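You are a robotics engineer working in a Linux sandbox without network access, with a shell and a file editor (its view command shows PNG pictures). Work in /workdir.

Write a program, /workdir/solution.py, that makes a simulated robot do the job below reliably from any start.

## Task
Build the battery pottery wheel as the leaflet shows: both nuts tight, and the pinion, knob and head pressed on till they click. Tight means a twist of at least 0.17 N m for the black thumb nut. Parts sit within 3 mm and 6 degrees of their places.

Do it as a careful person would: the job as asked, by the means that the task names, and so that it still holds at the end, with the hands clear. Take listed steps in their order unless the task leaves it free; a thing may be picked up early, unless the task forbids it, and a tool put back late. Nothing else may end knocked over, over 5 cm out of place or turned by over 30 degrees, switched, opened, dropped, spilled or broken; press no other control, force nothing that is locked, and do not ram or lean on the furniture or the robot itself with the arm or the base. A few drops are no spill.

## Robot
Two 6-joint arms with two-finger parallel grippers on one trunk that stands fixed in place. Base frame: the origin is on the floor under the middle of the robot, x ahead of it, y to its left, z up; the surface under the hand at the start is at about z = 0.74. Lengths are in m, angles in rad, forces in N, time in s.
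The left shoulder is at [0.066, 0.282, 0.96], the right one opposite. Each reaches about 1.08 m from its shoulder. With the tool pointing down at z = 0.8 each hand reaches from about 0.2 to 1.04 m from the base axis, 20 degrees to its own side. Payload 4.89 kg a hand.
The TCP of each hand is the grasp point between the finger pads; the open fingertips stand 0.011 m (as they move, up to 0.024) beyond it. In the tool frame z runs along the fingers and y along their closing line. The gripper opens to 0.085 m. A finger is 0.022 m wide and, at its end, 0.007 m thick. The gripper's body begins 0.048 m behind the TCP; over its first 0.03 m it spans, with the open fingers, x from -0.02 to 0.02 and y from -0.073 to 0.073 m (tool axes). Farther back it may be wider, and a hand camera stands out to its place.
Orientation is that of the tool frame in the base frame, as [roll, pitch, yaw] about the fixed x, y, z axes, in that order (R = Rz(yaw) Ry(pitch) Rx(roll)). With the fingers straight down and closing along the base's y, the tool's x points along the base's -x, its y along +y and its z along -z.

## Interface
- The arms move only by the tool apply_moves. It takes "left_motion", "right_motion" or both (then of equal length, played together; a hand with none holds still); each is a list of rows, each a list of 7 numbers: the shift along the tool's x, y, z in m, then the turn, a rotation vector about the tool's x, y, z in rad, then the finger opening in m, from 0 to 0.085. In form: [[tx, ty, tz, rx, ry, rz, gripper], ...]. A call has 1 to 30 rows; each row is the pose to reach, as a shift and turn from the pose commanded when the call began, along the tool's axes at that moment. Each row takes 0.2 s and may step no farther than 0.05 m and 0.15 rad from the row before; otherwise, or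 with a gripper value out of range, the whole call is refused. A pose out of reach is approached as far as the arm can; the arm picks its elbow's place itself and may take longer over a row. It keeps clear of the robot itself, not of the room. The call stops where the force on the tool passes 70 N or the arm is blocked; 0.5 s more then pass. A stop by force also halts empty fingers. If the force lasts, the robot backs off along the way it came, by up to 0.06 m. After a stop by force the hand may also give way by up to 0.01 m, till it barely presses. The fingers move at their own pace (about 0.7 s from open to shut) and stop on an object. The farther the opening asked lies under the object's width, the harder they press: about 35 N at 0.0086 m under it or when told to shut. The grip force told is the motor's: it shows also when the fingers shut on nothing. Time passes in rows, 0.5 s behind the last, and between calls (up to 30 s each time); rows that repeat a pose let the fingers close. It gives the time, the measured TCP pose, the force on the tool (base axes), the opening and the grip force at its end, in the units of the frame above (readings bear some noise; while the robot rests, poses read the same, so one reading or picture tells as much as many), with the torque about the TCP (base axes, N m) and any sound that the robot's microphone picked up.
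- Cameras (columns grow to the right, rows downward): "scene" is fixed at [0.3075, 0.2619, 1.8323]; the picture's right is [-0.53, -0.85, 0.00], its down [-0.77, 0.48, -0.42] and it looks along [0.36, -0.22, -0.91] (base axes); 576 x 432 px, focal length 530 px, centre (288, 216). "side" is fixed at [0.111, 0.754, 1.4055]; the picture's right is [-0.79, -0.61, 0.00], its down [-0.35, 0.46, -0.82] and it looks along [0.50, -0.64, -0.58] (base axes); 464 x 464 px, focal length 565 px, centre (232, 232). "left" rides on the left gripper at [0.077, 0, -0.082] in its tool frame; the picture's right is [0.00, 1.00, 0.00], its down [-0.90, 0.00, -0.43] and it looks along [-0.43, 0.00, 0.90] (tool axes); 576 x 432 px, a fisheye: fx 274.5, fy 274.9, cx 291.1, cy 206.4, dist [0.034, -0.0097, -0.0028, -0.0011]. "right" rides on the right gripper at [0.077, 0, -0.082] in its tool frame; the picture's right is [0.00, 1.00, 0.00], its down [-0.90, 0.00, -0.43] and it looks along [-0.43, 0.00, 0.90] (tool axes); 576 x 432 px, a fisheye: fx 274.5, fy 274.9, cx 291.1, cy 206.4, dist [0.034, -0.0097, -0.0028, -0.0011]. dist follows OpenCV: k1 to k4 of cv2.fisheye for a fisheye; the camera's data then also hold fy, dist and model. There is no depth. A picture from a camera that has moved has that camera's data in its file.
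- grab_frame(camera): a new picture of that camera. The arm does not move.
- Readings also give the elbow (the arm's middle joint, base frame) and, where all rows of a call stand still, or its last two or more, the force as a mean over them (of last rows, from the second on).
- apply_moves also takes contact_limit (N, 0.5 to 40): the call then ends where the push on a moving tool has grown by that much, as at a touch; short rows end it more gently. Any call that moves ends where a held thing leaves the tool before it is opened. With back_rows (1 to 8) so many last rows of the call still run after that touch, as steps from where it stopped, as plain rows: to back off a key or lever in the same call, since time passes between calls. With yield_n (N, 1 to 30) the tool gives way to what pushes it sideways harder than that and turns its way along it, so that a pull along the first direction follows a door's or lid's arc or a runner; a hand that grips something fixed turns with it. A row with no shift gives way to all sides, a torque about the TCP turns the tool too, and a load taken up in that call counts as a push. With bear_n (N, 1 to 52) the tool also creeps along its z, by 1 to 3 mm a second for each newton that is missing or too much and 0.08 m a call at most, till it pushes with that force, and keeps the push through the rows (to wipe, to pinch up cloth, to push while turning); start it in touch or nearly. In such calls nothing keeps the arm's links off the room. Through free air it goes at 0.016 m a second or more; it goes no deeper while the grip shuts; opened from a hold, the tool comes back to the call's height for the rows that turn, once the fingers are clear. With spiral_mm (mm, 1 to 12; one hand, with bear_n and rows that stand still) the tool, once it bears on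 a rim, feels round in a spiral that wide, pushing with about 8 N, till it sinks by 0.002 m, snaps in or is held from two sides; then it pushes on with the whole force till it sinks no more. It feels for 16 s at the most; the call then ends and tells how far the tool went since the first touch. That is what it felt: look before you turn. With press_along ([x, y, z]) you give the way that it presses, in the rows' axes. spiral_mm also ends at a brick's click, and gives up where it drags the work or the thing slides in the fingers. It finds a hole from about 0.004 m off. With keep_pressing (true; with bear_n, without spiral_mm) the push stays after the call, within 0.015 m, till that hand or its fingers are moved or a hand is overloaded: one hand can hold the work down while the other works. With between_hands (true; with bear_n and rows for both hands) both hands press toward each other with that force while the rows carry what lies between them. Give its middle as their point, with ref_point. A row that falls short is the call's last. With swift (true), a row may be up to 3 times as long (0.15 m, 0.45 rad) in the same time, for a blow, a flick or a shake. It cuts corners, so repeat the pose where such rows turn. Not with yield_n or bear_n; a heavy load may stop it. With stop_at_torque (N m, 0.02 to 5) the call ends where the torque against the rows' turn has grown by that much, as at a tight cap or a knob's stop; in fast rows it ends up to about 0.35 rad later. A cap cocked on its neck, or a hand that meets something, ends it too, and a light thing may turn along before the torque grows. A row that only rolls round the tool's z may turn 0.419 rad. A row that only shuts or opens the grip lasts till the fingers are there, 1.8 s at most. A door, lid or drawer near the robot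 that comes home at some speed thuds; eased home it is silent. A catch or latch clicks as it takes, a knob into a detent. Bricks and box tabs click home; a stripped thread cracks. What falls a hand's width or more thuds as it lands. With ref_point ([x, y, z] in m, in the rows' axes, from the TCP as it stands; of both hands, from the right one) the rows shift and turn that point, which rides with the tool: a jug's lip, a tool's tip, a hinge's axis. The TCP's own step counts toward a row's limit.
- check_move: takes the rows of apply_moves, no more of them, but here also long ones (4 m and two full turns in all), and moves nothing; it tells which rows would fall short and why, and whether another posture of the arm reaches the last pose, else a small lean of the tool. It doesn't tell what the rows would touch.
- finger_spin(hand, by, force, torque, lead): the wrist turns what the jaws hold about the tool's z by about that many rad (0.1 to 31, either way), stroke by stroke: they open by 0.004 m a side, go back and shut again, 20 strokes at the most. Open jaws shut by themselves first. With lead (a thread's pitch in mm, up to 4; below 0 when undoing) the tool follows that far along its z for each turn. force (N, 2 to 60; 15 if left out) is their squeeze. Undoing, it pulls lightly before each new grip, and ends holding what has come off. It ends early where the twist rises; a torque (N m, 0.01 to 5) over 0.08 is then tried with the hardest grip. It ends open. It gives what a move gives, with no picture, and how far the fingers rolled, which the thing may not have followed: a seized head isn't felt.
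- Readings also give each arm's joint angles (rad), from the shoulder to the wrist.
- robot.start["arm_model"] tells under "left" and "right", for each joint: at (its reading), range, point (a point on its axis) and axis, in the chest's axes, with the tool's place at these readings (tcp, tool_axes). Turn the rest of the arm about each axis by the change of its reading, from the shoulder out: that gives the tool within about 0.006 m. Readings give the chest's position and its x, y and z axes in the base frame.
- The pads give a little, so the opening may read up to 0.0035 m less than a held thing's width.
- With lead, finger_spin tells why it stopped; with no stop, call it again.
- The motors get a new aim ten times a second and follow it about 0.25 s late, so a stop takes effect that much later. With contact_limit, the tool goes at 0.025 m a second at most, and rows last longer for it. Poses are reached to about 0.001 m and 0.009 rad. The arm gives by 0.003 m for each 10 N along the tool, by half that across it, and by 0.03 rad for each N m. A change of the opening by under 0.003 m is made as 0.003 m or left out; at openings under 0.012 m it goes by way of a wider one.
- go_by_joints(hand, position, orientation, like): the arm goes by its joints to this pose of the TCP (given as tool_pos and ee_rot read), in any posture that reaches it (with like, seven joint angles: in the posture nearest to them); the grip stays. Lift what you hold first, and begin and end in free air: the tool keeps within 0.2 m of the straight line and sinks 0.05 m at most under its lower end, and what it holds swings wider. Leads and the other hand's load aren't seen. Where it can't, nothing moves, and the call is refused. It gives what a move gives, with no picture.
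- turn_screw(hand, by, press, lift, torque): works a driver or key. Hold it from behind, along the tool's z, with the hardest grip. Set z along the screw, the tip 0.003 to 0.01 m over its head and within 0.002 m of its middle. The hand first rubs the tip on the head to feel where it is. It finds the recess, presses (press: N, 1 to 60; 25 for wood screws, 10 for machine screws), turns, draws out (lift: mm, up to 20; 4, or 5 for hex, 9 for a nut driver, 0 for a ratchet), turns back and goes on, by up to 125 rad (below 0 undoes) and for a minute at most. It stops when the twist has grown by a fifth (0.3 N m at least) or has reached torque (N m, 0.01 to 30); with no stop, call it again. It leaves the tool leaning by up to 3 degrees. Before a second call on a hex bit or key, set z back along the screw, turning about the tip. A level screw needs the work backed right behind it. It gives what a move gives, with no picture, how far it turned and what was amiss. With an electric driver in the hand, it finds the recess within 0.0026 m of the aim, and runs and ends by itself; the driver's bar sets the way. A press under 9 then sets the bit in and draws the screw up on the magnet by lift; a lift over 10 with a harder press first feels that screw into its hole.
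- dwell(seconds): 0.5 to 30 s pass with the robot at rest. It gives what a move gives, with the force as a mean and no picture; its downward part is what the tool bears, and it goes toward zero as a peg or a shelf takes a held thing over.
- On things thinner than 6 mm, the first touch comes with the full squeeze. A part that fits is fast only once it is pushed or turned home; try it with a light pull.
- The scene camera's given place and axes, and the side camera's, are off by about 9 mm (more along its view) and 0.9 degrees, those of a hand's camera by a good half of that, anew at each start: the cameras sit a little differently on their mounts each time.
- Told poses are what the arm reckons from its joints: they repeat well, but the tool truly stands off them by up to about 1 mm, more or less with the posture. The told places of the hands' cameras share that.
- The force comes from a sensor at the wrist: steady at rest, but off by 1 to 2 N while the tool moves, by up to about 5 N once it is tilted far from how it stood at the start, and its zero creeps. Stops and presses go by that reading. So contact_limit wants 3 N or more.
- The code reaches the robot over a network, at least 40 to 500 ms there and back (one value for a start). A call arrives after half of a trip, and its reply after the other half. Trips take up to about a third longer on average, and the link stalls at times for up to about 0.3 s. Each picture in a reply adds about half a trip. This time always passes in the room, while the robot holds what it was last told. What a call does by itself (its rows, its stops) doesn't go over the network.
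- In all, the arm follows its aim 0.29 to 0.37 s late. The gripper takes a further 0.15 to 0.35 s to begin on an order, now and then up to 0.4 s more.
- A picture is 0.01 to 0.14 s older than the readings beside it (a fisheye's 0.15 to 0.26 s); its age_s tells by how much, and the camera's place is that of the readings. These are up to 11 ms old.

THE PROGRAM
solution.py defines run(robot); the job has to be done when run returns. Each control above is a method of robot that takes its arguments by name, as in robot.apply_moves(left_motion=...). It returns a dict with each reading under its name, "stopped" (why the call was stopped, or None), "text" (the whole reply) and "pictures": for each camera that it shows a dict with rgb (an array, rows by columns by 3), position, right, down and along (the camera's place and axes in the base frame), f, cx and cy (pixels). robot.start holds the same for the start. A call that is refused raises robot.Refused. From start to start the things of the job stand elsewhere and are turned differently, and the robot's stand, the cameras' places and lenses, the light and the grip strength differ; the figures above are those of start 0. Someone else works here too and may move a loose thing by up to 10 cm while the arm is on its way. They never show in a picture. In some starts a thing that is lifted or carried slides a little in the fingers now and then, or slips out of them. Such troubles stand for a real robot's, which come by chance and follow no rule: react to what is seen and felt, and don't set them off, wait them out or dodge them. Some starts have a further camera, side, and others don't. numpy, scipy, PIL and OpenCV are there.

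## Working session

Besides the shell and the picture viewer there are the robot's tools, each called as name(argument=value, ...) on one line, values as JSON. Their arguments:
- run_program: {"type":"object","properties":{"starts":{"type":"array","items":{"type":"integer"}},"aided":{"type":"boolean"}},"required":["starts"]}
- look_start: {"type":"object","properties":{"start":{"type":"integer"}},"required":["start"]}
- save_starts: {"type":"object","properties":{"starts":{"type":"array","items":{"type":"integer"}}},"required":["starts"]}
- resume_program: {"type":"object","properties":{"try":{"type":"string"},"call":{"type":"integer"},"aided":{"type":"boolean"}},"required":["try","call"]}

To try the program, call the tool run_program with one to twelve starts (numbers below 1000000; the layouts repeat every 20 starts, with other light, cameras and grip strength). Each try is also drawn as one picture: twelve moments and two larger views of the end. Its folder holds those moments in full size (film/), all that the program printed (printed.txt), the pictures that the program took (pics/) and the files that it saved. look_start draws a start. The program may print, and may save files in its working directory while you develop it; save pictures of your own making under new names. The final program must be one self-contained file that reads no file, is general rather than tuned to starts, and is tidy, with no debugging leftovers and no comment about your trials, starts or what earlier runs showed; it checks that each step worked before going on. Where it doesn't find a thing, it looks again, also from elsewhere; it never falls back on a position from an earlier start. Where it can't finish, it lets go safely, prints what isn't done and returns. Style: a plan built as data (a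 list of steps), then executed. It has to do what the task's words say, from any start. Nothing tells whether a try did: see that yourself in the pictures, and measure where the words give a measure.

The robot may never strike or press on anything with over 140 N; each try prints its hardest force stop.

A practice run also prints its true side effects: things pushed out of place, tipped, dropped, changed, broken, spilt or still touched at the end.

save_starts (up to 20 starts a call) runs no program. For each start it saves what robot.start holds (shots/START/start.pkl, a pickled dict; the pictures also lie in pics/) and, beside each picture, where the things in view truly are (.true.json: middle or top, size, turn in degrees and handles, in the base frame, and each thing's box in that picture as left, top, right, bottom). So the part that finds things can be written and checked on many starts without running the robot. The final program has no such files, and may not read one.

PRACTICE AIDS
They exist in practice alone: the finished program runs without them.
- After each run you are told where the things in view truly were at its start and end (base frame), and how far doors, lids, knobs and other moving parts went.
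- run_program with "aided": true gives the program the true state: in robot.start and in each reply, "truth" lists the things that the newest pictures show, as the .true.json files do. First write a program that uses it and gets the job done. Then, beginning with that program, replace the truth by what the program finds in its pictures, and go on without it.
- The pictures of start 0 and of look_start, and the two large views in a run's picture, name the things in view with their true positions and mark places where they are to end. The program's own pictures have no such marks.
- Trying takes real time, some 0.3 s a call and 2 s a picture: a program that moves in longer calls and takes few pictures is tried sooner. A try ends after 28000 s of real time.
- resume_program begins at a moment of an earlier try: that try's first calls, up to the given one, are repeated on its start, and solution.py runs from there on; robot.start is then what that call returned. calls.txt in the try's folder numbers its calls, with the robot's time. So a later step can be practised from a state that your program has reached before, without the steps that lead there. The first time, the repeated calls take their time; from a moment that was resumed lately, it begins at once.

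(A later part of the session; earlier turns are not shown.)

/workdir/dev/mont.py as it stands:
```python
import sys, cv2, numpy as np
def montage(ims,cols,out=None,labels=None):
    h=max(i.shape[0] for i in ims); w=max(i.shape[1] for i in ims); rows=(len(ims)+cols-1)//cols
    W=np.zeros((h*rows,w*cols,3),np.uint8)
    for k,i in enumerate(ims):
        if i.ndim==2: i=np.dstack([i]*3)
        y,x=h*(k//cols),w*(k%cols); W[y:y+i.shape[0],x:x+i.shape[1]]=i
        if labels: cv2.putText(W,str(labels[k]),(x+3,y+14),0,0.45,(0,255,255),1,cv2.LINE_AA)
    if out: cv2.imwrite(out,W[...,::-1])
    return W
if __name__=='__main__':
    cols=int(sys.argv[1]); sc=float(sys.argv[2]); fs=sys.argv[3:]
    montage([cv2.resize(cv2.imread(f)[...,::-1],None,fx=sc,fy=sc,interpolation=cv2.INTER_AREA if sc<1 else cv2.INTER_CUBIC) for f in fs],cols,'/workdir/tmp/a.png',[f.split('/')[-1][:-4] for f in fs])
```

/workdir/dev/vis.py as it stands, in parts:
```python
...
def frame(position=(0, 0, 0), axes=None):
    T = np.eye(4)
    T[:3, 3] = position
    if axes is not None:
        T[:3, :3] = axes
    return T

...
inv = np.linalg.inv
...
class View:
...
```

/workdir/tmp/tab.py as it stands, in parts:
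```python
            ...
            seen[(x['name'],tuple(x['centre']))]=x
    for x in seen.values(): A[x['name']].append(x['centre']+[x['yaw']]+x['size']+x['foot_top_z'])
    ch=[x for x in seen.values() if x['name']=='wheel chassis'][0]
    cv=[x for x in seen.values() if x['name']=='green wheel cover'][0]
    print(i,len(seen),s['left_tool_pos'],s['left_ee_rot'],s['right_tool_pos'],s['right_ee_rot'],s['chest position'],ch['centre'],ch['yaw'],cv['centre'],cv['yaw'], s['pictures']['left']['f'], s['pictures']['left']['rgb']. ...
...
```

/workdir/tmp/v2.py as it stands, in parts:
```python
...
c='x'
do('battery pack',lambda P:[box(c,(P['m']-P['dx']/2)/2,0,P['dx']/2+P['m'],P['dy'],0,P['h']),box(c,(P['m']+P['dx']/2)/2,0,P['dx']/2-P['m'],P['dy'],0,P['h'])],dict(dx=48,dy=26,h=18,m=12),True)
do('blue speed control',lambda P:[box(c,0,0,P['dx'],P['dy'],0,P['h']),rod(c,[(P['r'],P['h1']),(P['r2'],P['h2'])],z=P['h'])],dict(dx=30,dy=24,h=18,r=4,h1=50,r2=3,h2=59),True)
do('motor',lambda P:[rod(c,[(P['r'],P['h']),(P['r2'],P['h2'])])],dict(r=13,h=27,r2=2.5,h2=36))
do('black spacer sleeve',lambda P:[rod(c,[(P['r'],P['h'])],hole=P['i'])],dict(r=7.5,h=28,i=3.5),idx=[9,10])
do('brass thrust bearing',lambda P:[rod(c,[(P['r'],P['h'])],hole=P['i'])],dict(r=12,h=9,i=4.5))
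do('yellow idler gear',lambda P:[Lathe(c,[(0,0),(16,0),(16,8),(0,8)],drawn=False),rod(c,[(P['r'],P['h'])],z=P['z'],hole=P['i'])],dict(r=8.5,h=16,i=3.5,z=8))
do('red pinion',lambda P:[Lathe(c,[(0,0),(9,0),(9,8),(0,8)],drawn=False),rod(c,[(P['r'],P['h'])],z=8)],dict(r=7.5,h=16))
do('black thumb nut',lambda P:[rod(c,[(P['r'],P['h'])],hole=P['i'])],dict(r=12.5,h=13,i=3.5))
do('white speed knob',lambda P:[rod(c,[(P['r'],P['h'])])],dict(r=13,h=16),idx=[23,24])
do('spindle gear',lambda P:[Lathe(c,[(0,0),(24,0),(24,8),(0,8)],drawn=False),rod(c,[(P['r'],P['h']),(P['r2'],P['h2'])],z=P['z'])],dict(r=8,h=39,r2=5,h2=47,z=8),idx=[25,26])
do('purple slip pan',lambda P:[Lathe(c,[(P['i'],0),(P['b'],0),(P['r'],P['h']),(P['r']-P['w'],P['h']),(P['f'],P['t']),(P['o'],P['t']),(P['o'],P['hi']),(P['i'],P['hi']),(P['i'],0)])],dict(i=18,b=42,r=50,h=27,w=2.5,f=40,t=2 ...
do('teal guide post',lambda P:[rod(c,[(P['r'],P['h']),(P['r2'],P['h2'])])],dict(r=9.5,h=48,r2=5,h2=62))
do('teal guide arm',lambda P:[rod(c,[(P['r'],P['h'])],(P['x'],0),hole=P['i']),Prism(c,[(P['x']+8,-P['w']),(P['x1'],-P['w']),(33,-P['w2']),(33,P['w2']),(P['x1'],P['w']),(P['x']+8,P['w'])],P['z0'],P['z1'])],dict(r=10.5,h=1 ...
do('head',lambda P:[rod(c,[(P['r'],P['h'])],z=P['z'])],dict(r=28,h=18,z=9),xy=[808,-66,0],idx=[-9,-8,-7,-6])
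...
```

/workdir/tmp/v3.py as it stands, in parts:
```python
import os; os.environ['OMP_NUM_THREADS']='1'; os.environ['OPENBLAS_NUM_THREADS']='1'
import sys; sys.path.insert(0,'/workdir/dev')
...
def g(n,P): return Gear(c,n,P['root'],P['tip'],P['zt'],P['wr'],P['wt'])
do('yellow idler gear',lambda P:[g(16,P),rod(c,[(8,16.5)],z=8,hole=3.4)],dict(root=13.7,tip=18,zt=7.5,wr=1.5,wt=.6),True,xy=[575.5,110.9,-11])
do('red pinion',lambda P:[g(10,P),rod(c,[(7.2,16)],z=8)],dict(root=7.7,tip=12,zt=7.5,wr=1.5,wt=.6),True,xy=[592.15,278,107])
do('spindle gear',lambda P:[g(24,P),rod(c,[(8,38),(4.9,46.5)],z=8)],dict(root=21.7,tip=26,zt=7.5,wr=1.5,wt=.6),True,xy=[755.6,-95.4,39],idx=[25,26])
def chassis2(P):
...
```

View /workdir/tmp/a.png

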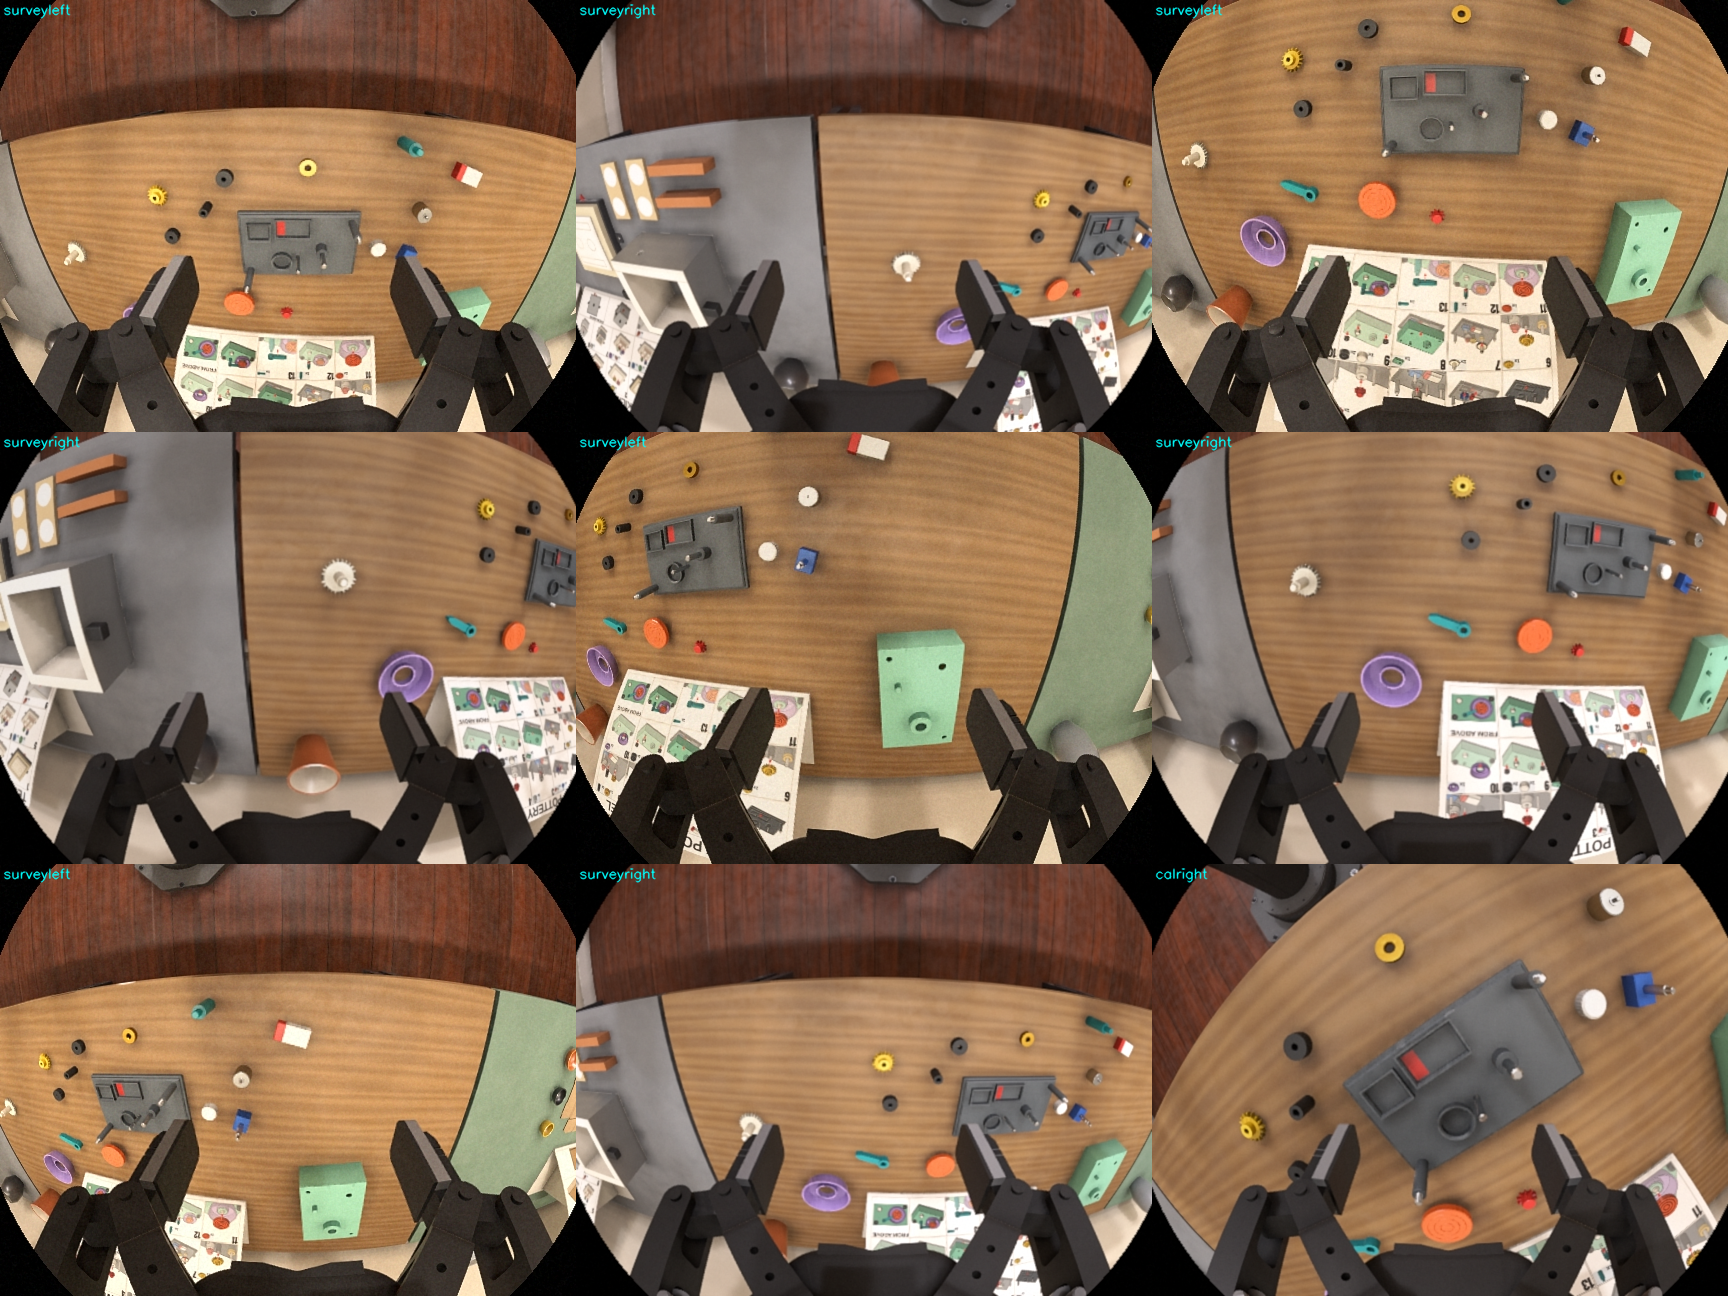

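```bash
cd /workdir; cat > tmp/m.py <<'E'
import sys; sys.path.insert(0,'/workdir/dev')
import pickle,glob
from vis import *
np.set_printoptions(suppress=True,precision=2,linewidth=150)
for f in sorted(glob.glob('runs/00[3-6]*/log.pkl')):
    Ms=[]
    for e in pickle.load(open(f,'rb')):
        v=View(e['cam']); M=inv(frame(e['mp'],e['mR']))@v.told
        Ms.append([e['hand']=='left',*M[:3,3]*1000,*Rotation.from_matrix(M[:3,:3]).as_euler('xyz',degrees=True)])
    Ms=np.array(Ms)
    for h in (0,1):
        m=Ms[Ms[:,0]==h]
        if len(m): print(f,len(m),m.mean(0),m.std(0)[1:])
for k in range(6):
    s=pickle.load(open(f'shots/{k}/start.pkl','rb'))
    for h in ('right','left'):
        T=frame(s[h+'_tool_pos'],Rotation.from_euler('xyz',s[h+'_ee_rot']).as_matrix()); M=inv(T)@View(s['pictures'][h]).told
        print(k,h,M[:3,3]*1000,Rotation.from_matrix(M[:3,:3]).as_euler('xyz',degrees=True))
print({k:v for k,v in e['cam'].items() if k!='rgb'})
E
python3 tmp/m.py
```

```text
runs/003_start12/log.pkl 44 [  1.    76.93  -0.   -81.64 -25.48   0.01  89.92] [0.31 0.36 0.27 0.06 0.05 0.04]
runs/004_start12/log.pkl 23 [  0.    75.67  -0.68 -78.79 -25.48   0.02  89.94] [0.5  0.33 0.24 0.04 0.04 0.05]
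runs/004_start12/log.pkl 25 [  1.    77.18   0.11 -81.65 -25.5    0.03  89.92] [0.24 0.29 0.23 0.06 0.05 0.06]
runs/005_start12/log.pkl 13 [  0.    75.7   -0.79 -78.89 -25.46   0.04  89.89] [0.72 0.44 0.23 0.06 0.06 0.06]
runs/005_start12/log.pkl 12 [  1.    76.9    0.01 -81.6  -25.48   0.02  89.92] [0.4  0.37 0.34 0.06 0.05 0.08]
runs/006_start0/log.pkl 7 [  0.    77.32  -0.19 -80.78 -25.53   0.    89.93] [0.23 0.46 0.18 0.05 0.11 0.05]
runs/006_start0/log.pkl 7 [  1.    76.9    0.23 -81.59 -25.5   -0.01  89.94] [0.22 0.29 0.18 0.07 0.04 0.03]
runs/006_start1/log.pkl 7 [  0.    76.99   0.28 -80.9  -25.45   0.01  89.92] [0.46 0.41 0.12 0.03 0.08 0.06]
runs/006_start1/log.pkl 7 [  1.    76.75  -0.25 -81.53 -25.49   0.01  89.94] [0.22 0.36 0.27 0.04 0.04 0.04]
runs/006_start2/log.pkl 7 [  0.    76.2   -0.36 -80.67 -25.51  -0.02  90.03] [0.64 0.4  0.27 0.05 0.02 0.04]
runs/006_start2/log.pkl 7 [  1.    77.09  -0.12 -81.68 -25.49  -0.01  90.04] [0.22 0.35 0.19 0.06 0.05 0.04]
runs/006_start3/log.pkl 7 [  0.    77.66   0.18 -80.62 -25.55  -0.01  90.04] [0.53 0.36 0.23 0.07 0.12 0.06]
runs/006_start3/log.pkl 7 [  1.    76.78   0.24 -81.66 -25.51   0.02  90.04] [0.28 0.2  0.14 0.05 0.1  0.05]
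runs/006_start4/log.pkl 7 [  0.    76.99  -0.56 -80.85 -25.45  -0.04  90.04] [0.36 0.29 0.2  0.05 0.05 0.01]
runs/006_start4/log.pkl 7 [  1.    77.02   0.   -81.69 -25.48  -0.03  90.07] [0.28 0.34 0.14 0.05 0.06 0.03]
runs/006_start5/log.pkl 7 [  0.    76.19   0.25 -80.75 -25.43  -0.11  90.09] [0.29 0.47 0.18 0.07 0.06 0.04]
runs/006_start5/log.pkl 7 [  1.    75.09   0.12 -77.35 -25.5   -0.08  90.06] [0.36 0.41 0.26 0.04 0.09 0.04]
0 right [ 77.5   -0.48 -80.9 ] [-25.51  -0.    89.87]
0 left [ 77.     0.16 -81.8 ] [-25.49  -0.01  89.94]
1 right [ 76.9    0.84 -81.  ] [-25.47  -0.02  89.86]
1 left [ 76.8   -0.76 -81.6 ] [-25.49  -0.01  89.87]
2 right [ 76.    -0.41 -80.8 ] [-25.53  -0.05  90.07]
2 left [ 77.1    0.08 -81.8 ] [-25.55  -0.04  90.09]
3 right [ 77.96  -0.28 -80.74] [-25.58   0.01  90.  ]
3 left [ 76.84   0.2  -81.55] [-25.52  -0.05  90.04]
4 right [ 77.   -0.8 -81.1] [-25.44  -0.08  90.04]
4 left [ 76.9   0.4 -81.5] [-25.46  -0.04  90.09]
5 right [ 75.9    0.39 -80.7 ] [-25.46  -0.16  90.11]
5 left [ 75.2   -0.02 -77.4 ] [-25.51  -0.12  90.1 ]
{'position': array([ 0.73, -0.1 ,  0.95]), 'right': array([-0.68,  0.73, -0.  ]), 'down': array([0.66, 0.62, 0.43]), 'along': array([ 0.32,  0.29, -0.9 ]), 'f': 274.5, 'cx': 291.1, 'cy': 206.4, 'fy': 274.9, 'dist': array([ 0.03, -0.01, -0.  , -0.  ]), 'model': 'fisheye', 'age_s': 0.176}
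```

```bash
cd /workdir
mkdir -p dev/src; cat > dev/build.sh <<'E'
#!/bin/sh
cat /workdir/dev/src/[0-9]*.py > /workdir/dev/wheel.py
E
chmod +x dev/build.sh
cat > dev/src/10_geometry.py <<'E'
"""Builds the battery pottery wheel in the order of its leaflet.

The job is the list PLAN. Every part has a solid model, which is matched to the
pictures of the hand cameras to find the part on the table, in the fingers and
in its place. Models and PLAN are written in mm and degrees, all else in m and rad.
"""
from dataclasses import dataclass, field

import cv2
import numpy as np
from numpy.linalg import inv, norm
from scipy.spatial.transform import Rotation

MM = 0.001
DEG = np.pi / 180
TABLE = 0.74


# ---------------------------------------------------------------- poses

def rot(vector):
    return cv2.Rodrigues(np.array(vector, float))[0]


def turn_of(pose):
    return Rotation.from_matrix(pose[:3, :3]).as_rotvec()


def frame(position=(0, 0, 0), axes=np.eye(3)):
    pose = np.eye(4)
    pose[:3, :3], pose[:3, 3] = axes, position
    return pose


def upright(x, y, z, yaw=0.0):
    return frame((x, y, z), rot([0, 0, yaw]))


def nudge(step):
    return frame(step[:3], rot(step[3:]))


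def raised(pose, height):
    return frame((0, 0, height)) @ pose


def carry(pose, points):
    return np.asarray(points) @ pose[:3, :3].T + pose[:3, 3]


def yaw_of(pose):
    return np.arctan2(pose[1, 0], pose[0, 0])


def lean_of(pose):
    return np.arccos(np.clip(pose[2, 2], -1, 1))


def apart(a, b):
    """Distance between two poses in the plane of the table."""
    return norm(a[:2, 3] - b[:2, 3])


def wrap(angle, period=2 * np.pi):
    return (angle + period / 2) % period - period / 2


def unit(vectors):
    return vectors / np.maximum(norm(vectors, axis=-1, keepdims=True), 1e-12)


def line(a, b, step):
    return np.linspace(a, b, int(norm(np.subtract(b, a)) / step) + 2)


# ---------------------------------------------------------------- solids

class Lathe:
    """A solid of revolution about a vertical axis, given by its (radius, height) profile."""

    def __init__(self, colour, profile, at=(0, 0)):
        self.colour = colour
        self.profile = np.array(profile, float) * MM
        self.at = np.array([*at, 0.0]) * MM

    def hit(self, eye, rays):
        """Distance along each ray to the surface."""
        (x, y, z), (dx, dy, dz) = eye - self.at, rays.T
        best = np.full(len(rays), np.inf)
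        for (r0, z0), (r1, z1) in zip(self.profile, self.profile[1:]):
            if z0 == z1:
                t = (z0 - z) / dz
                r = np.hypot(x + t * dx, y + t * dy)
                found = [(t, (r - r0) * (r - r1) <= 0)]
            else:
                slope = (r1 - r0) / (z1 - z0)
                r = r0 + slope * (z - z0)
                a = dx * dx + dy * dy - (slope * dz) ** 2
                b = x * dx + y * dy - r * slope * dz
                square = b * b - a * (x * x + y * y - r * r)
                root = np.sqrt(np.maximum(square, 0))
                found = [(t, (square > 0) & ((z + t * dz - z0) * (z + t * dz - z1) <= 0))
                         for t in ((root - b) / a, (-root - b) / a)]
            for t, inside in found:
                best = np.where(inside & (t > 0) & (t < best), t, best)
        return best

    def curves(self, eye, step):
        """The edges and the silhouette as they are seen from the eye."""
        x, y, z = eye - self.at
        for r, height in np.unique(self.profile, axis=0):
            if r > 0:
                a = np.linspace(0, 2 * np.pi, max(12, int(2 * np.pi * r / step)) + 1)
                yield self.at + np.c_[r * np.cos(a), r * np.sin(a), np.full_like(a, height)]
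        for (r0, z0), (r1, z1) in zip(self.profile, self.profile[1:]):
            if z1 > z0:
                cosine = (r0 + (r1 - r0) * (z - z0) / (z1 - z0)) / (np.hypot(x, y) + 1e-9)
                for side in (-1, 1) if abs(cosine) < 1 else ():
                    a = np.arctan2(y, x) + side * np.arccos(cosine)
                    ends = [[(r + 2e-5) * np.cos(a), (r + 2e-5) * np.sin(a), h] for r, h in ((r0, z0), (r1, z1))]
                    yield self.at + line(*ends, step)


class Gear(Lathe):
    """A toothed disc with one tooth on its x axis; only the outline of the teeth is drawn."""

    def __init__(self, colour, teeth, root, tip):
        pitch = (root + tip) / 2
        super().__init__(colour, [(0, 0), (pitch, 0), (pitch, 6.8), (0, 6.8)])
        tooth = np.array([root - 1.9j, tip - 1.1j, tip + 1.1j, root + 1.9j])
        rim = np.outer(np.exp(2j * np.pi * np.arange(teeth + 1) / teeth), tooth).ravel()[:-3]
        self.rim = np.c_[rim.real, rim.imag, np.full(len(rim), 6.8)] * MM

    def curves(self, eye, step):
        yield self.rim


class Prism:
    """An upright prism on a convex, counter-clockwise outline."""

    def __init__(self, colour, corners, bottom, top):
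        self.colour = colour
        self.corners, self.heights = np.array(corners, float) * MM, (bottom * MM, top * MM)
        dx, dy = unit(np.roll(self.corners, -1, 0) - self.corners).T
        self.normals = np.r_[np.c_[dy, -dx, 0 * dx], [[0, 0, -1], [0, 0, 1]]]
        self.offsets = np.r_[(self.normals[:-2, :2] * self.corners).sum(1), -bottom * MM, top * MM]

    def hit(self, eye, rays):
        rate = self.normals @ rays.T + 1e-15
        t = (self.offsets - self.normals @ eye)[:, None] / rate
        enter, leave = np.where(rate < 0, t, 0).max(0), np.where(rate > 0, t, np.inf).min(0)
        return np.where(enter < leave, enter, np.inf)

    def curves(self, eye, step):
        for a, b in zip(self.corners, np.roll(self.corners, -1, 0)):
            yield line([*a, self.heights[0]], [*a, self.heights[1]], step)
            for height in self.heights:
                yield line([*a, height], [*b, height], step)

    def distance(self, points):
        """How far the points lie outside; less than zero inside."""
        return (self.normals @ points.T - self.offsets[:, None]).max(0)


def rod(colour, steps, bottom=0, bore=0, at=(0, 0)):
    """A stack of cylinders, each given as (radius, top)."""
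    profile = [(bore, bottom)]
    for radius, top in steps:
        profile += [(radius, profile[-1][1]), (radius, top)]
    profile.append((bore, profile[-1][1]))
    return Lathe(colour, profile + profile[:1] * (bore > 0), at)


def box(colour, x, y, length, width, bottom, top):
    corners = [(x + i * length / 2, y + j * width / 2) for i, j in ((-1, -1), (1, -1), (1, 1), (-1, 1))]
    return Prism(colour, corners, bottom, top)


def pocket(colour, x, y, length, width, bottom, top, wall=2.1):
    return [side for s in (-1, 1) for side in (
        box(colour, x + s * (length + wall) / 2, y, wall, width + 2 * wall, bottom, top),
        box(colour, x, y + s * (width + wall) / 2, length + 2 * wall, wall, bottom, top))]


def cast(scene, eye, rays):
    """Distance along each ray to a list of (solids, pose), and the number of the solid that it meets."""
    depth, which, number = np.full(len(rays), np.inf), np.full(len(rays), -1), 0
    for solids, pose in scene:
        local_eye, local_rays = carry(inv(pose), eye), rays @ pose[:3, :3] + 1e-12
        for solid in solids:
            t = solid.hit(local_eye, local_rays)
            which[t < depth] = number
            depth, number = np.minimum(depth, t), number + 1
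    return depth, which


def outline(solids, eye, step):
    """Points on the edges of the solids, and the edges' directions there."""
    curves = [curve for solid in solids for curve in solid.curves(eye, step)]
    return (np.concatenate([(c[1:] + c[:-1]) / 2 for c in curves]),
            np.concatenate([unit(np.diff(c, axis=0)) for c in curves]))


E
cat > dev/src/20_parts.py <<'E'
# ---------------------------------------------------------------- the parts and the plan

@dataclass(eq=False)
class Part:
    name: str
    solids: list
    width: float = 0        # between the pads
    tips: float = 0         # height of the fingertips over the part's foot
    held_at: tuple = (0, 0)
    jaws: tuple = None      # allowed directions of the closing line; None is any
    period: float = 0       # turn after which the part looks the same; 0 if it is round
    cloud: np.ndarray = field(init=False)

    def __post_init__(self):
        self.cloud = outline(self.solids, np.array([0.0, 0.0, 1.0]), 4 * MM)[0]
        self.radius = norm(self.cloud[:, :2], axis=1).max()
        self.height = self.cloud[:, 2].max()


SPINDLE, IDLER_PIN, MOTOR_RING, CONTROL_POCKET = (-35, 0), (1.8, 17.2), (27.5, 24.05), (62, -30)
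BATTERY_POCKET, PEG, STUDS = (10, -36.2), (36.3, 34.1), ((80, 45), (-80, -45))

CHASSIS = Part('chassis', [
    box('grey', 0, 0, 190, 120, 0, 9.8), box('grey', 0, 0, 182, 112, 9.8, 15),
    *pocket('grey', *BATTERY_POCKET, 50.5, 28.5, 15, 23), box('red', 28.1, -36.2, 12.5, 25.5, 15, 15.2),
    *pocket('grey', *CONTROL_POCKET, 32.5, 26.3, 15, 21.7), rod('grey', [(16.2, 23)], 15, 13.6, MOTOR_RING),
    rod('grey', [(9, 34.3)], 15, at=SPINDLE), rod('steel', [(3.9, 65.5)], 34.3, at=SPINDLE),
    rod('steel', [(3, 57)], 15, at=IDLER_PIN),
    *[rod('grey', [(5.9, 62)], 15, at=at) for at in STUDS], *[rod('steel', [(3, 72)], 62, at=at) for at in STUDS],
], period=360)
CONTROL = Part('speed control', [box('blue', 0, 0, 30, 24, 0, 21.3), rod('steel', [(4.1, 50.5), (2.5, 59.5)], 21.3)],
               width=24, tips=9, jaws=(90,), period=180)
BATTERY = Part('battery pack', [box('white', -6, 0, 36, 26, 0, 18), box('red', 18, 0, 12, 26, 0, 18)],
               width=26, tips=10, jaws=(90,), period=360)
MOTOR = Part('motor', [rod('steel', [(12.7, 26.3), (2.1, 36)])], width=25.4, tips=12)
PINION = Part('pinion', [Gear('red', 10, 7, 11.7), rod('red', [(7.2, 16)], 6.8)], width=14.4, tips=9.5, period=36)
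BEARING = Part('thrust bearing', [rod('brass', [(12, 9)], bore=4.7)], width=24, tips=2)
SLEEVE = Part('spacer sleeve', [rod('black', [(7.3, 28)], bore=3.5)], width=14.6, tips=15)
IDLER = Part('idler gear', [Gear('yellow', 16, 13.4, 18.1), rod('yellow', [(8, 16.5)], 6.8, 3.4)],
             width=16, tips=9.5, period=22.5)
SPINDLE_GEAR = Part('spindle gear', [Gear('white', 24, 21.1, 25.6), rod('white', [(7.9, 38), (4.9, 47)], 6.8)],
                    width=15.8, tips=22, period=15)
COVER = Part('cover', [
    box('green', 0, 0, 190, 120, 0, 53.7), rod('green', [(16.8, 70)], 53.7, 8.8, SPINDLE),
    rod('green', [(4.6, 68)], 53.7, at=PEG), rod('black', [(5.55, 53.8)], 53.7, at=CONTROL_POCKET),
    *[rod('black', [(3.7, 53.8)], 53.7, at=at) for at in STUDS],
], width=33.6, tips=56, held_at=SPINDLE, jaws=(0, 15, -15, 30, -30, 45, -45), period=360)
KNOB = Part('speed knob', [rod('white', [(13, 15)])], width=26, tips=3)
NUTS = [Part('thumb nut', [rod('black', [(12.5, 13)], bore=3.3)], width=25, tips=3) for _ in STUDS]
PAN = Part('slip pan', [
    Lathe('purple', [(18.6, 0), (43, 0), (50, 27), (46.8, 27), (40.6, 3), (21.7, 3), (21.7, 13), (18.6, 13), (18.6, 0)]),
], width=43.4, tips=5)
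HEAD = Part('wheel head', [rod('orange', [(8, 13), (27.8, 21)])], width=55.6, tips=11.5)
POST = Part('guide post', [rod('teal', [(9.3, 46), (5, 62)])], width=18.6, tips=30)
GUIDE_ARM = Part('guide arm', [
    rod('teal', [(10.5, 14)], bore=5.5),
    Prism('teal', [(8.5, -6.35), (45.2, -6.35), (55.7, -2), (55.7, 2), (45.2, 6.35), (8.5, 6.35)], 0, 11.7),
], width=21, tips=3, jaws=(90,), period=360)


E
cat > dev/src/30_vision.py <<'E'
# ---------------------------------------------------------------- pictures

def tip_reach(opening):
    """How far the fingertips stand beyond the TCP at this opening."""
    return np.sqrt(0.057 ** 2 - (opening / 2 - 0.0067) ** 2) - 0.0326


def gripper(opening):
    """Boxes that enclose the fingers and the gripper's body, in the tool frame."""
    half, tip = opening / 2 / MM, tip_reach(opening) / MM
    fingers = [link for s in (-1, 1) for link in (
        box('black', 0, s * (half + 4), 22.5, 8, tip - 20, tip),
        box('black', 0, s * (half + 7), 22.5, 14, tip - 42, tip - 20),
        box('black', 0, s * (half + 19), 40, 38, -70, tip - 35))]
    return fingers + [box('black', 0, 0, 76, 130, -160, -50)]


def sample(image, pixels):
    flat = pixels.reshape(-1, 2).astype(np.float32)
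    rows = np.zeros((len(flat) // 1024 + 1, 1024, 2), np.float32)
    rows.reshape(-1, 2)[:len(flat)] = flat
    values = cv2.remap(image, rows, None, cv2.INTER_LINEAR, borderMode=cv2.BORDER_REPLICATE)
    return values.reshape(-1, *image.shape[2:])[:len(flat)].reshape(*pixels.shape[:-1], *image.shape[2:])


def told_pose(picture):
    u, _, vt = np.linalg.svd(np.c_[picture['right'], picture['down'], picture['along']])
    return frame(picture['position'], u @ vt)


class View:
    """A picture of a hand's fisheye camera, with the fingers that stand in it."""

    def __init__(self, picture, mount, tool, opening):
        self.rgb = picture['rgb']
        self.told = told_pose(picture)
        self.pose = self.told @ mount
        self.tool = tool
        self.fingers = (gripper(opening), tool)
        self.focal = np.array([picture['f'], picture['fy']])
        self.centre = np.array([picture['cx'], picture['cy']])
        self.distortion = [*picture['dist'][::-1], 1]
        smooth = cv2.GaussianBlur(self.rgb.astype(np.float32), (0, 0), 0.6)
        self.slopes = [cv2.Scharr(smooth, -1, 1 - k, k, scale=1 / 32) for k in (0, 1)]

    @property
    def eye(self):
        return self.pose[:3, 3]

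    def pixels(self, local):
        across = np.maximum(np.hypot(local[..., 0], local[..., 1]), 1e-9)
        angle = np.arctan2(across, local[..., 2])
        scale = angle * np.polyval(self.distortion, angle * angle) / across
        return self.centre + self.focal * local[..., :2] * scale[..., None]

    def project(self, points):
        return self.pixels(carry(inv(self.pose), points))

    def rays(self, pixels):
        flat = (pixels - self.centre) / self.focal
        angle = bent = norm(flat, axis=-1, keepdims=True)
        for _ in range(4):
            angle = bent / np.polyval(self.distortion, angle * angle)
        return np.concatenate([unit(flat) * np.sin(angle), np.cos(angle)], -1) @ self.pose[:3, :3].T

    def inside(self, pixels):
        framed = ((pixels > 3) & (pixels < np.array(self.rgb.shape[1::-1]) - 4)).all(-1)
        return framed & (norm(pixels - self.centre, axis=-1) < 1.03 * self.focal[0])

    def edges(self, solids, pose, others):
        """The edge points of a model that this view can see, and their normals in the picture."""
        step = max(MM, norm(pose[:3, 3] - self.eye) * 2.5 / self.focal[0])
        points, tangents = outline(solids, carry(inv(pose), self.eye), step)
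        world = carry(pose, points)
        pixels = self.project(world)
        depth = cast([(solids, pose), self.fingers, *others], self.eye, unit(world - self.eye))[0]
        seen = self.inside(pixels) & (depth > norm(world - self.eye, axis=1) - 0.4 * MM)
        along = unit(self.project(carry(pose, points + 0.1 * MM * tangents)) - pixels)
        return points[seen], np.c_[-along[:, 1], along[:, 0]][seen]

    def contrast(self, pixels, normals):
        """Strength of the edges at these pixels that run across the normals."""
        gx, gy = (sample(slope, pixels) for slope in self.slopes)
        nx, ny = normals[..., :1], normals[..., 1:]
        across, along = norm(gx * nx + gy * ny, axis=-1), norm(gy * nx - gx * ny, axis=-1)
        return across ** 3 / (across ** 2 + 2 * along ** 2 + 1e-6)

    def nearest_edge(self, pixels, normals, reach):
        """Offset along each normal to the best edge within about `reach` pixels, and its weight."""
        offsets = np.arange(-np.ceil(4 * reach) - 2, np.ceil(4 * reach) + 3) / 2
        strength = self.contrast(pixels[:, None] + offsets[:, None] * normals[:, None], normals[:, None])
        before, peak, after = strength[:, :-2], strength[:, 1:-1], strength[:, 2:]
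        merit = np.sqrt(peak) * (peak >= before) * (peak > after) * np.exp(-0.5 * (offsets[1:-1] / reach) ** 2)
        best = np.arange(len(pixels)), merit.argmax(1)
        before, peak, after, found = before[best], peak[best], after[best], merit[best] > 0
        offset = found * (offsets[best[1] + 1] + 0.25 * (before - after) / np.minimum(before - 2 * peak + after, -1e-6))
        return offset, found * peak ** 2 / (peak ** 2 + 36) / (1 + (2 * offset / reach) ** 2)


def fit(views, solids, start, spread, others=(), reaches=(3, 2, 1.5, 1, 1), mount_spread=None):
    """Moves a model until its edges lie on those in the views.

    `spread` tells how far each of the six coordinates may be expected to change. With
    `mount_spread` the camera's error on its mount is solved for too and put into the views.
    Returns the pose and the share of the model's edges that the views bear out.
    """
    spread = np.r_[spread, np.zeros(6) if mount_spread is None else mount_spread]
    free, state = np.flatnonzero(spread), np.zeros(12)

    def pixels(view, points, state):
        camera = view.pose if mount_spread is None else view.told @ nudge(state[6:])
        return view.pixels(carry(inv(camera) @ start @ nudge(state[:6]), points))

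    if mount_spread is not None:
        mount = inv(views[0].told) @ views[0].pose
        state[6:] = *mount[:3, 3], *turn_of(mount)
    for reach in reaches:
        normal = np.diag(spread[free] ** -2.0)
        pull, weights = -normal @ state[free], []
        for view in views:
            points, normals = view.edges(solids, start @ nudge(state[:6]), others)
            at = pixels(view, points, state)
            offset, weight = view.nearest_edge(at, normals, reach)
            rates = np.array([((pixels(view, points, state + 1e-6 * np.eye(12)[i]) - at) * normals).sum(1) * 1e6
                              for i in free]).reshape(len(free), len(points))
            normal, pull = normal + (rates * weight) @ rates.T, pull + rates @ (weight * offset)
            weights.append(weight)
        state[free] += np.linalg.solve(normal, pull)
        for view in views if mount_spread is not None else ():
            view.pose = view.told @ nudge(state[6:])
    weights = np.concatenate(weights)
    return start @ nudge(state[:6]), weights.sum() / (len(weights) + 5)


E
dev/build.sh
cat > dev/off.py <<'E'
import os; os.environ['OMP_NUM_THREADS']=os.environ['OPENBLAS_NUM_THREADS']='1'
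import sys,pickle,glob,time; sys.path.insert(0,'/workdir/dev')
import wheel
from wheel import *
from mont import montage
np.set_printoptions(suppress=True,precision=2,linewidth=170)
NAMES={'wheel chassis':CHASSIS,'battery pack':BATTERY,'blue speed control':CONTROL,'motor':MOTOR,'black spacer sleeve':SLEEVE,'brass thrust bearing':BEARING,'yellow idler gear':IDLER,'spindle gear':SPINDLE_GEAR,'green wheel cover':COVER,'purple slip pan':PAN,'teal guide post':POST,'teal guide arm':GUIDE_ARM,'red pinion':PINION,'white speed knob':KNOB}
def true_poses(truth):
    out={}; nuts=list(NUTS)
    for t in truth:
        if t['name']=='black thumb nut':
            if not nuts: continue
            p=nuts.pop(0)
        elif t['name'] in NAMES: p=NAMES[t['name']]
        else: continue
        T=upright(*t['centre'][:2],t['foot_top_z'][0],np.radians(t['yaw']))
        if p is GUIDE_ARM: T=T@frame((-0.0227,0,0))
        out[p]=T
    return out
def load(run,tags=None):
    V=[]
    for e in pickle.load(open(f'/workdir/runs/{run}/log.pkl','rb')):
        if tags and e['tag'] not in tags: continue
        v=View(e['cam'],np.eye(4),frame(e['mp'],e['mR']),min(e['w'],0.085)); v.tag=e['tag']; v.hand=e['hand']; v.truth=e['truth']; V.append(v)
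    return V
def all_truth(V):
    d={}
    for v in V:
        for t in v.truth or []: d[(t['name'],round(t['centre'][0],2),round(t['centre'][1],2))]=t
    return true_poses(d.values())
def overlay(v,solids,T,size=500,others=(),margin=8):
    p,n=v.edges(solids,T,others); uv=v.project(carry(T,p)); a=v.project(carry(T,outline(solids,np.array([0,0,1.]),0.004)[0]))
    c=(a.max(0)+a.min(0))/2; h=(a.max(0)-a.min(0)).max()/2+margin; s=size/2/h
    im=cv2.warpAffine(v.rgb,np.array([[s,0,size/2-s*c[0]],[0,s,size/2-s*c[1]]]),(size,size),flags=cv2.INTER_CUBIC)
    for q in (uv-c)*s+size/2: cv2.circle(im,tuple((q*16).astype(int)),12,(255,0,255),-1,cv2.LINE_AA,4)
    return im
def six(T): return np.r_[T[:3,3],turn_of(T)]*1000
E
cat > tmp/c.py <<'E'
import sys; sys.path.insert(0,'/workdir/dev')
from off import *
ims=[]; out={}
for k in range(6):
    V=load(f'006_start{k}'); tr=all_truth(V)
    for h in ('left','right'):
        vs=[v for v in V if v.hand==h and v.tag=='cal']; t0=time.time()
        ms=[.005,.005,.01,.012,.012,.012]
        T,s=fit(vs,CHASSIS.solids[:1],tr[CHASSIS],[.01,.01,0,0,0,.1],[(CHASSIS.solids,tr[CHASSIS])],reaches=(10,8,6,4,3),mount_spread=ms)
        T,s=fit(vs,CHASSIS.solids,T,[.01,.01,.001,0,0,.1],reaches=(3,2,1.5,1,1,1),mount_spread=ms)
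        M=inv(vs[0].told)@vs[0].pose; out[k,h]=M
        print(k,h,round(s,2),'err',six(inv(tr[CHASSIS])@T)[[0,1,2,5]],'mount',six(M),round(time.time()-t0,1))
        for v in V:
            if v.hand==h: v.pose=v.told@M
        print('     single',*[six(inv(T)@fit([v],CHASSIS.solids,T,[.01,.01,0,0,0,.1],reaches=(1.5,1,1))[0])[[0,1,5]] for v in vs])
        ims.append(overlay(vs[1],CHASSIS.solids,T,450))
pickle.dump(out,open('tmp/mounts.pkl','wb'))
montage(ims,4,'tmp/a.png')
E
python3 tmp/c.py
```

```text
0 left 0.42 err [ 0.43 -0.42 -0.84  6.97] mount [ -0.37  -7.67   3.46 -12.49  10.61  -4.95] 0.3
     single [-0.02  0.02 -1.22] [0.03 0.01 0.11] [-0.04 -0.05  1.53]
0 right 0.27 err [-0.45 -0.    0.53 22.55] mount [  2.74  -1.96   6.47 -13.64 -27.51 -36.65] 0.3
     single [-0.05 -0.09  2.6 ] [0.11 0.21 0.85] [-0.37 -0.04 -1.36]
1 left 0.26 err [  0.36  -0.6    0.61 -21.82] mount [ -4.22  -5.97  -2.2  -19.49   9.64  17.73] 0.3
     single [-0.2  -0.04  2.19] [-0.25  0.02  0.29] [ 0.13 -0.21  0.73]
1 right 0.4 err [-0.69 -0.22 -0.42  5.25] mount [ -2.26  -2.57 -10.12   0.53   5.12  -1.63] 0.3
     single [ 0.02  0.01 -0.41] [-0.03 -0.06  1.05] [ 0.02  0.02 -1.23]
2 left 0.37 err [ 0.08 -0.02  0.62 -1.8 ] mount [-0.36  0.14  1.32  6.12 -0.71 -4.01] 0.3
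     single [ 0.02  0.09 -2.21] [ 0.03 -0.12  0.32] [-0.05  0.    0.97]
2 right 0.39 err [-0.2   0.95 -2.14 -5.29] mount [ 0.94  1.99 -4.04  0.37  3.79 10.95] 0.3
     single [ 0.03  0.09 -3.82] [ 0.17 -0.08  1.82] [-0.04 -0.01  1.8 ]
3 left 0.43 err [ 0.47  0.88  0.33 -8.71] mount [-5.16 -4.    5.01  7.35  1.67  1.67] 0.3
     single [ 0.02  0.09 -0.25] [ 0.02 -0.    0.58] [0.02 0.01 0.28]
3 right 0.31 err [ 1.77 -1.81 -0.28 -4.88] mount [  1.89   1.63  -7.85 -11.29  -7.42  -3.24] 0.3
     single [ 0.04 -0.03 -1.24] [ 0.01 -0.09 -2.07] [ 0.34 -0.17  5.34]
4 left 0.38 err [ 0.56  0.35 -0.03  3.75] mount [ 2.8  -2.64 -6.79 -6.35  8.67 -4.69] 0.3
     single [ 0.04 -0.14 -0.96] [-0.19  0.12 -0.55] [ 0.15 -0.    0.49]
4 right 0.43 err [ -0.83  -0.64  -0.66 -23.16] mount [  3.77   2.19  -3.32   2.43 -14.61   9.6 ] 0.3
     single [ 0.02 -0.04  0.66] [-0.04  0.1  -1.29] [-0.02  0.02  0.15]
5 left 0.45 err [-0.25 -0.17  1.13  0.09] mount [  0.77  -1.16 -17.58 -11.94  11.48 -12.2 ] 0.3
     single [-0.04 -0.    0.4 ] [ 0.    0.02 -1.41] [-0.01 -0.01  0.23]
5 right 0.35 err [  0.61  -0.37  -0.28 -13.34] mount [ 3.67  2.1  -4.28 -3.71 -6.95 11.68] 0.3
     single [ 0.03  0.06 -0.01] [ 0.06 -0.06  0.05] [-0.09  0.06 -0.84]
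```

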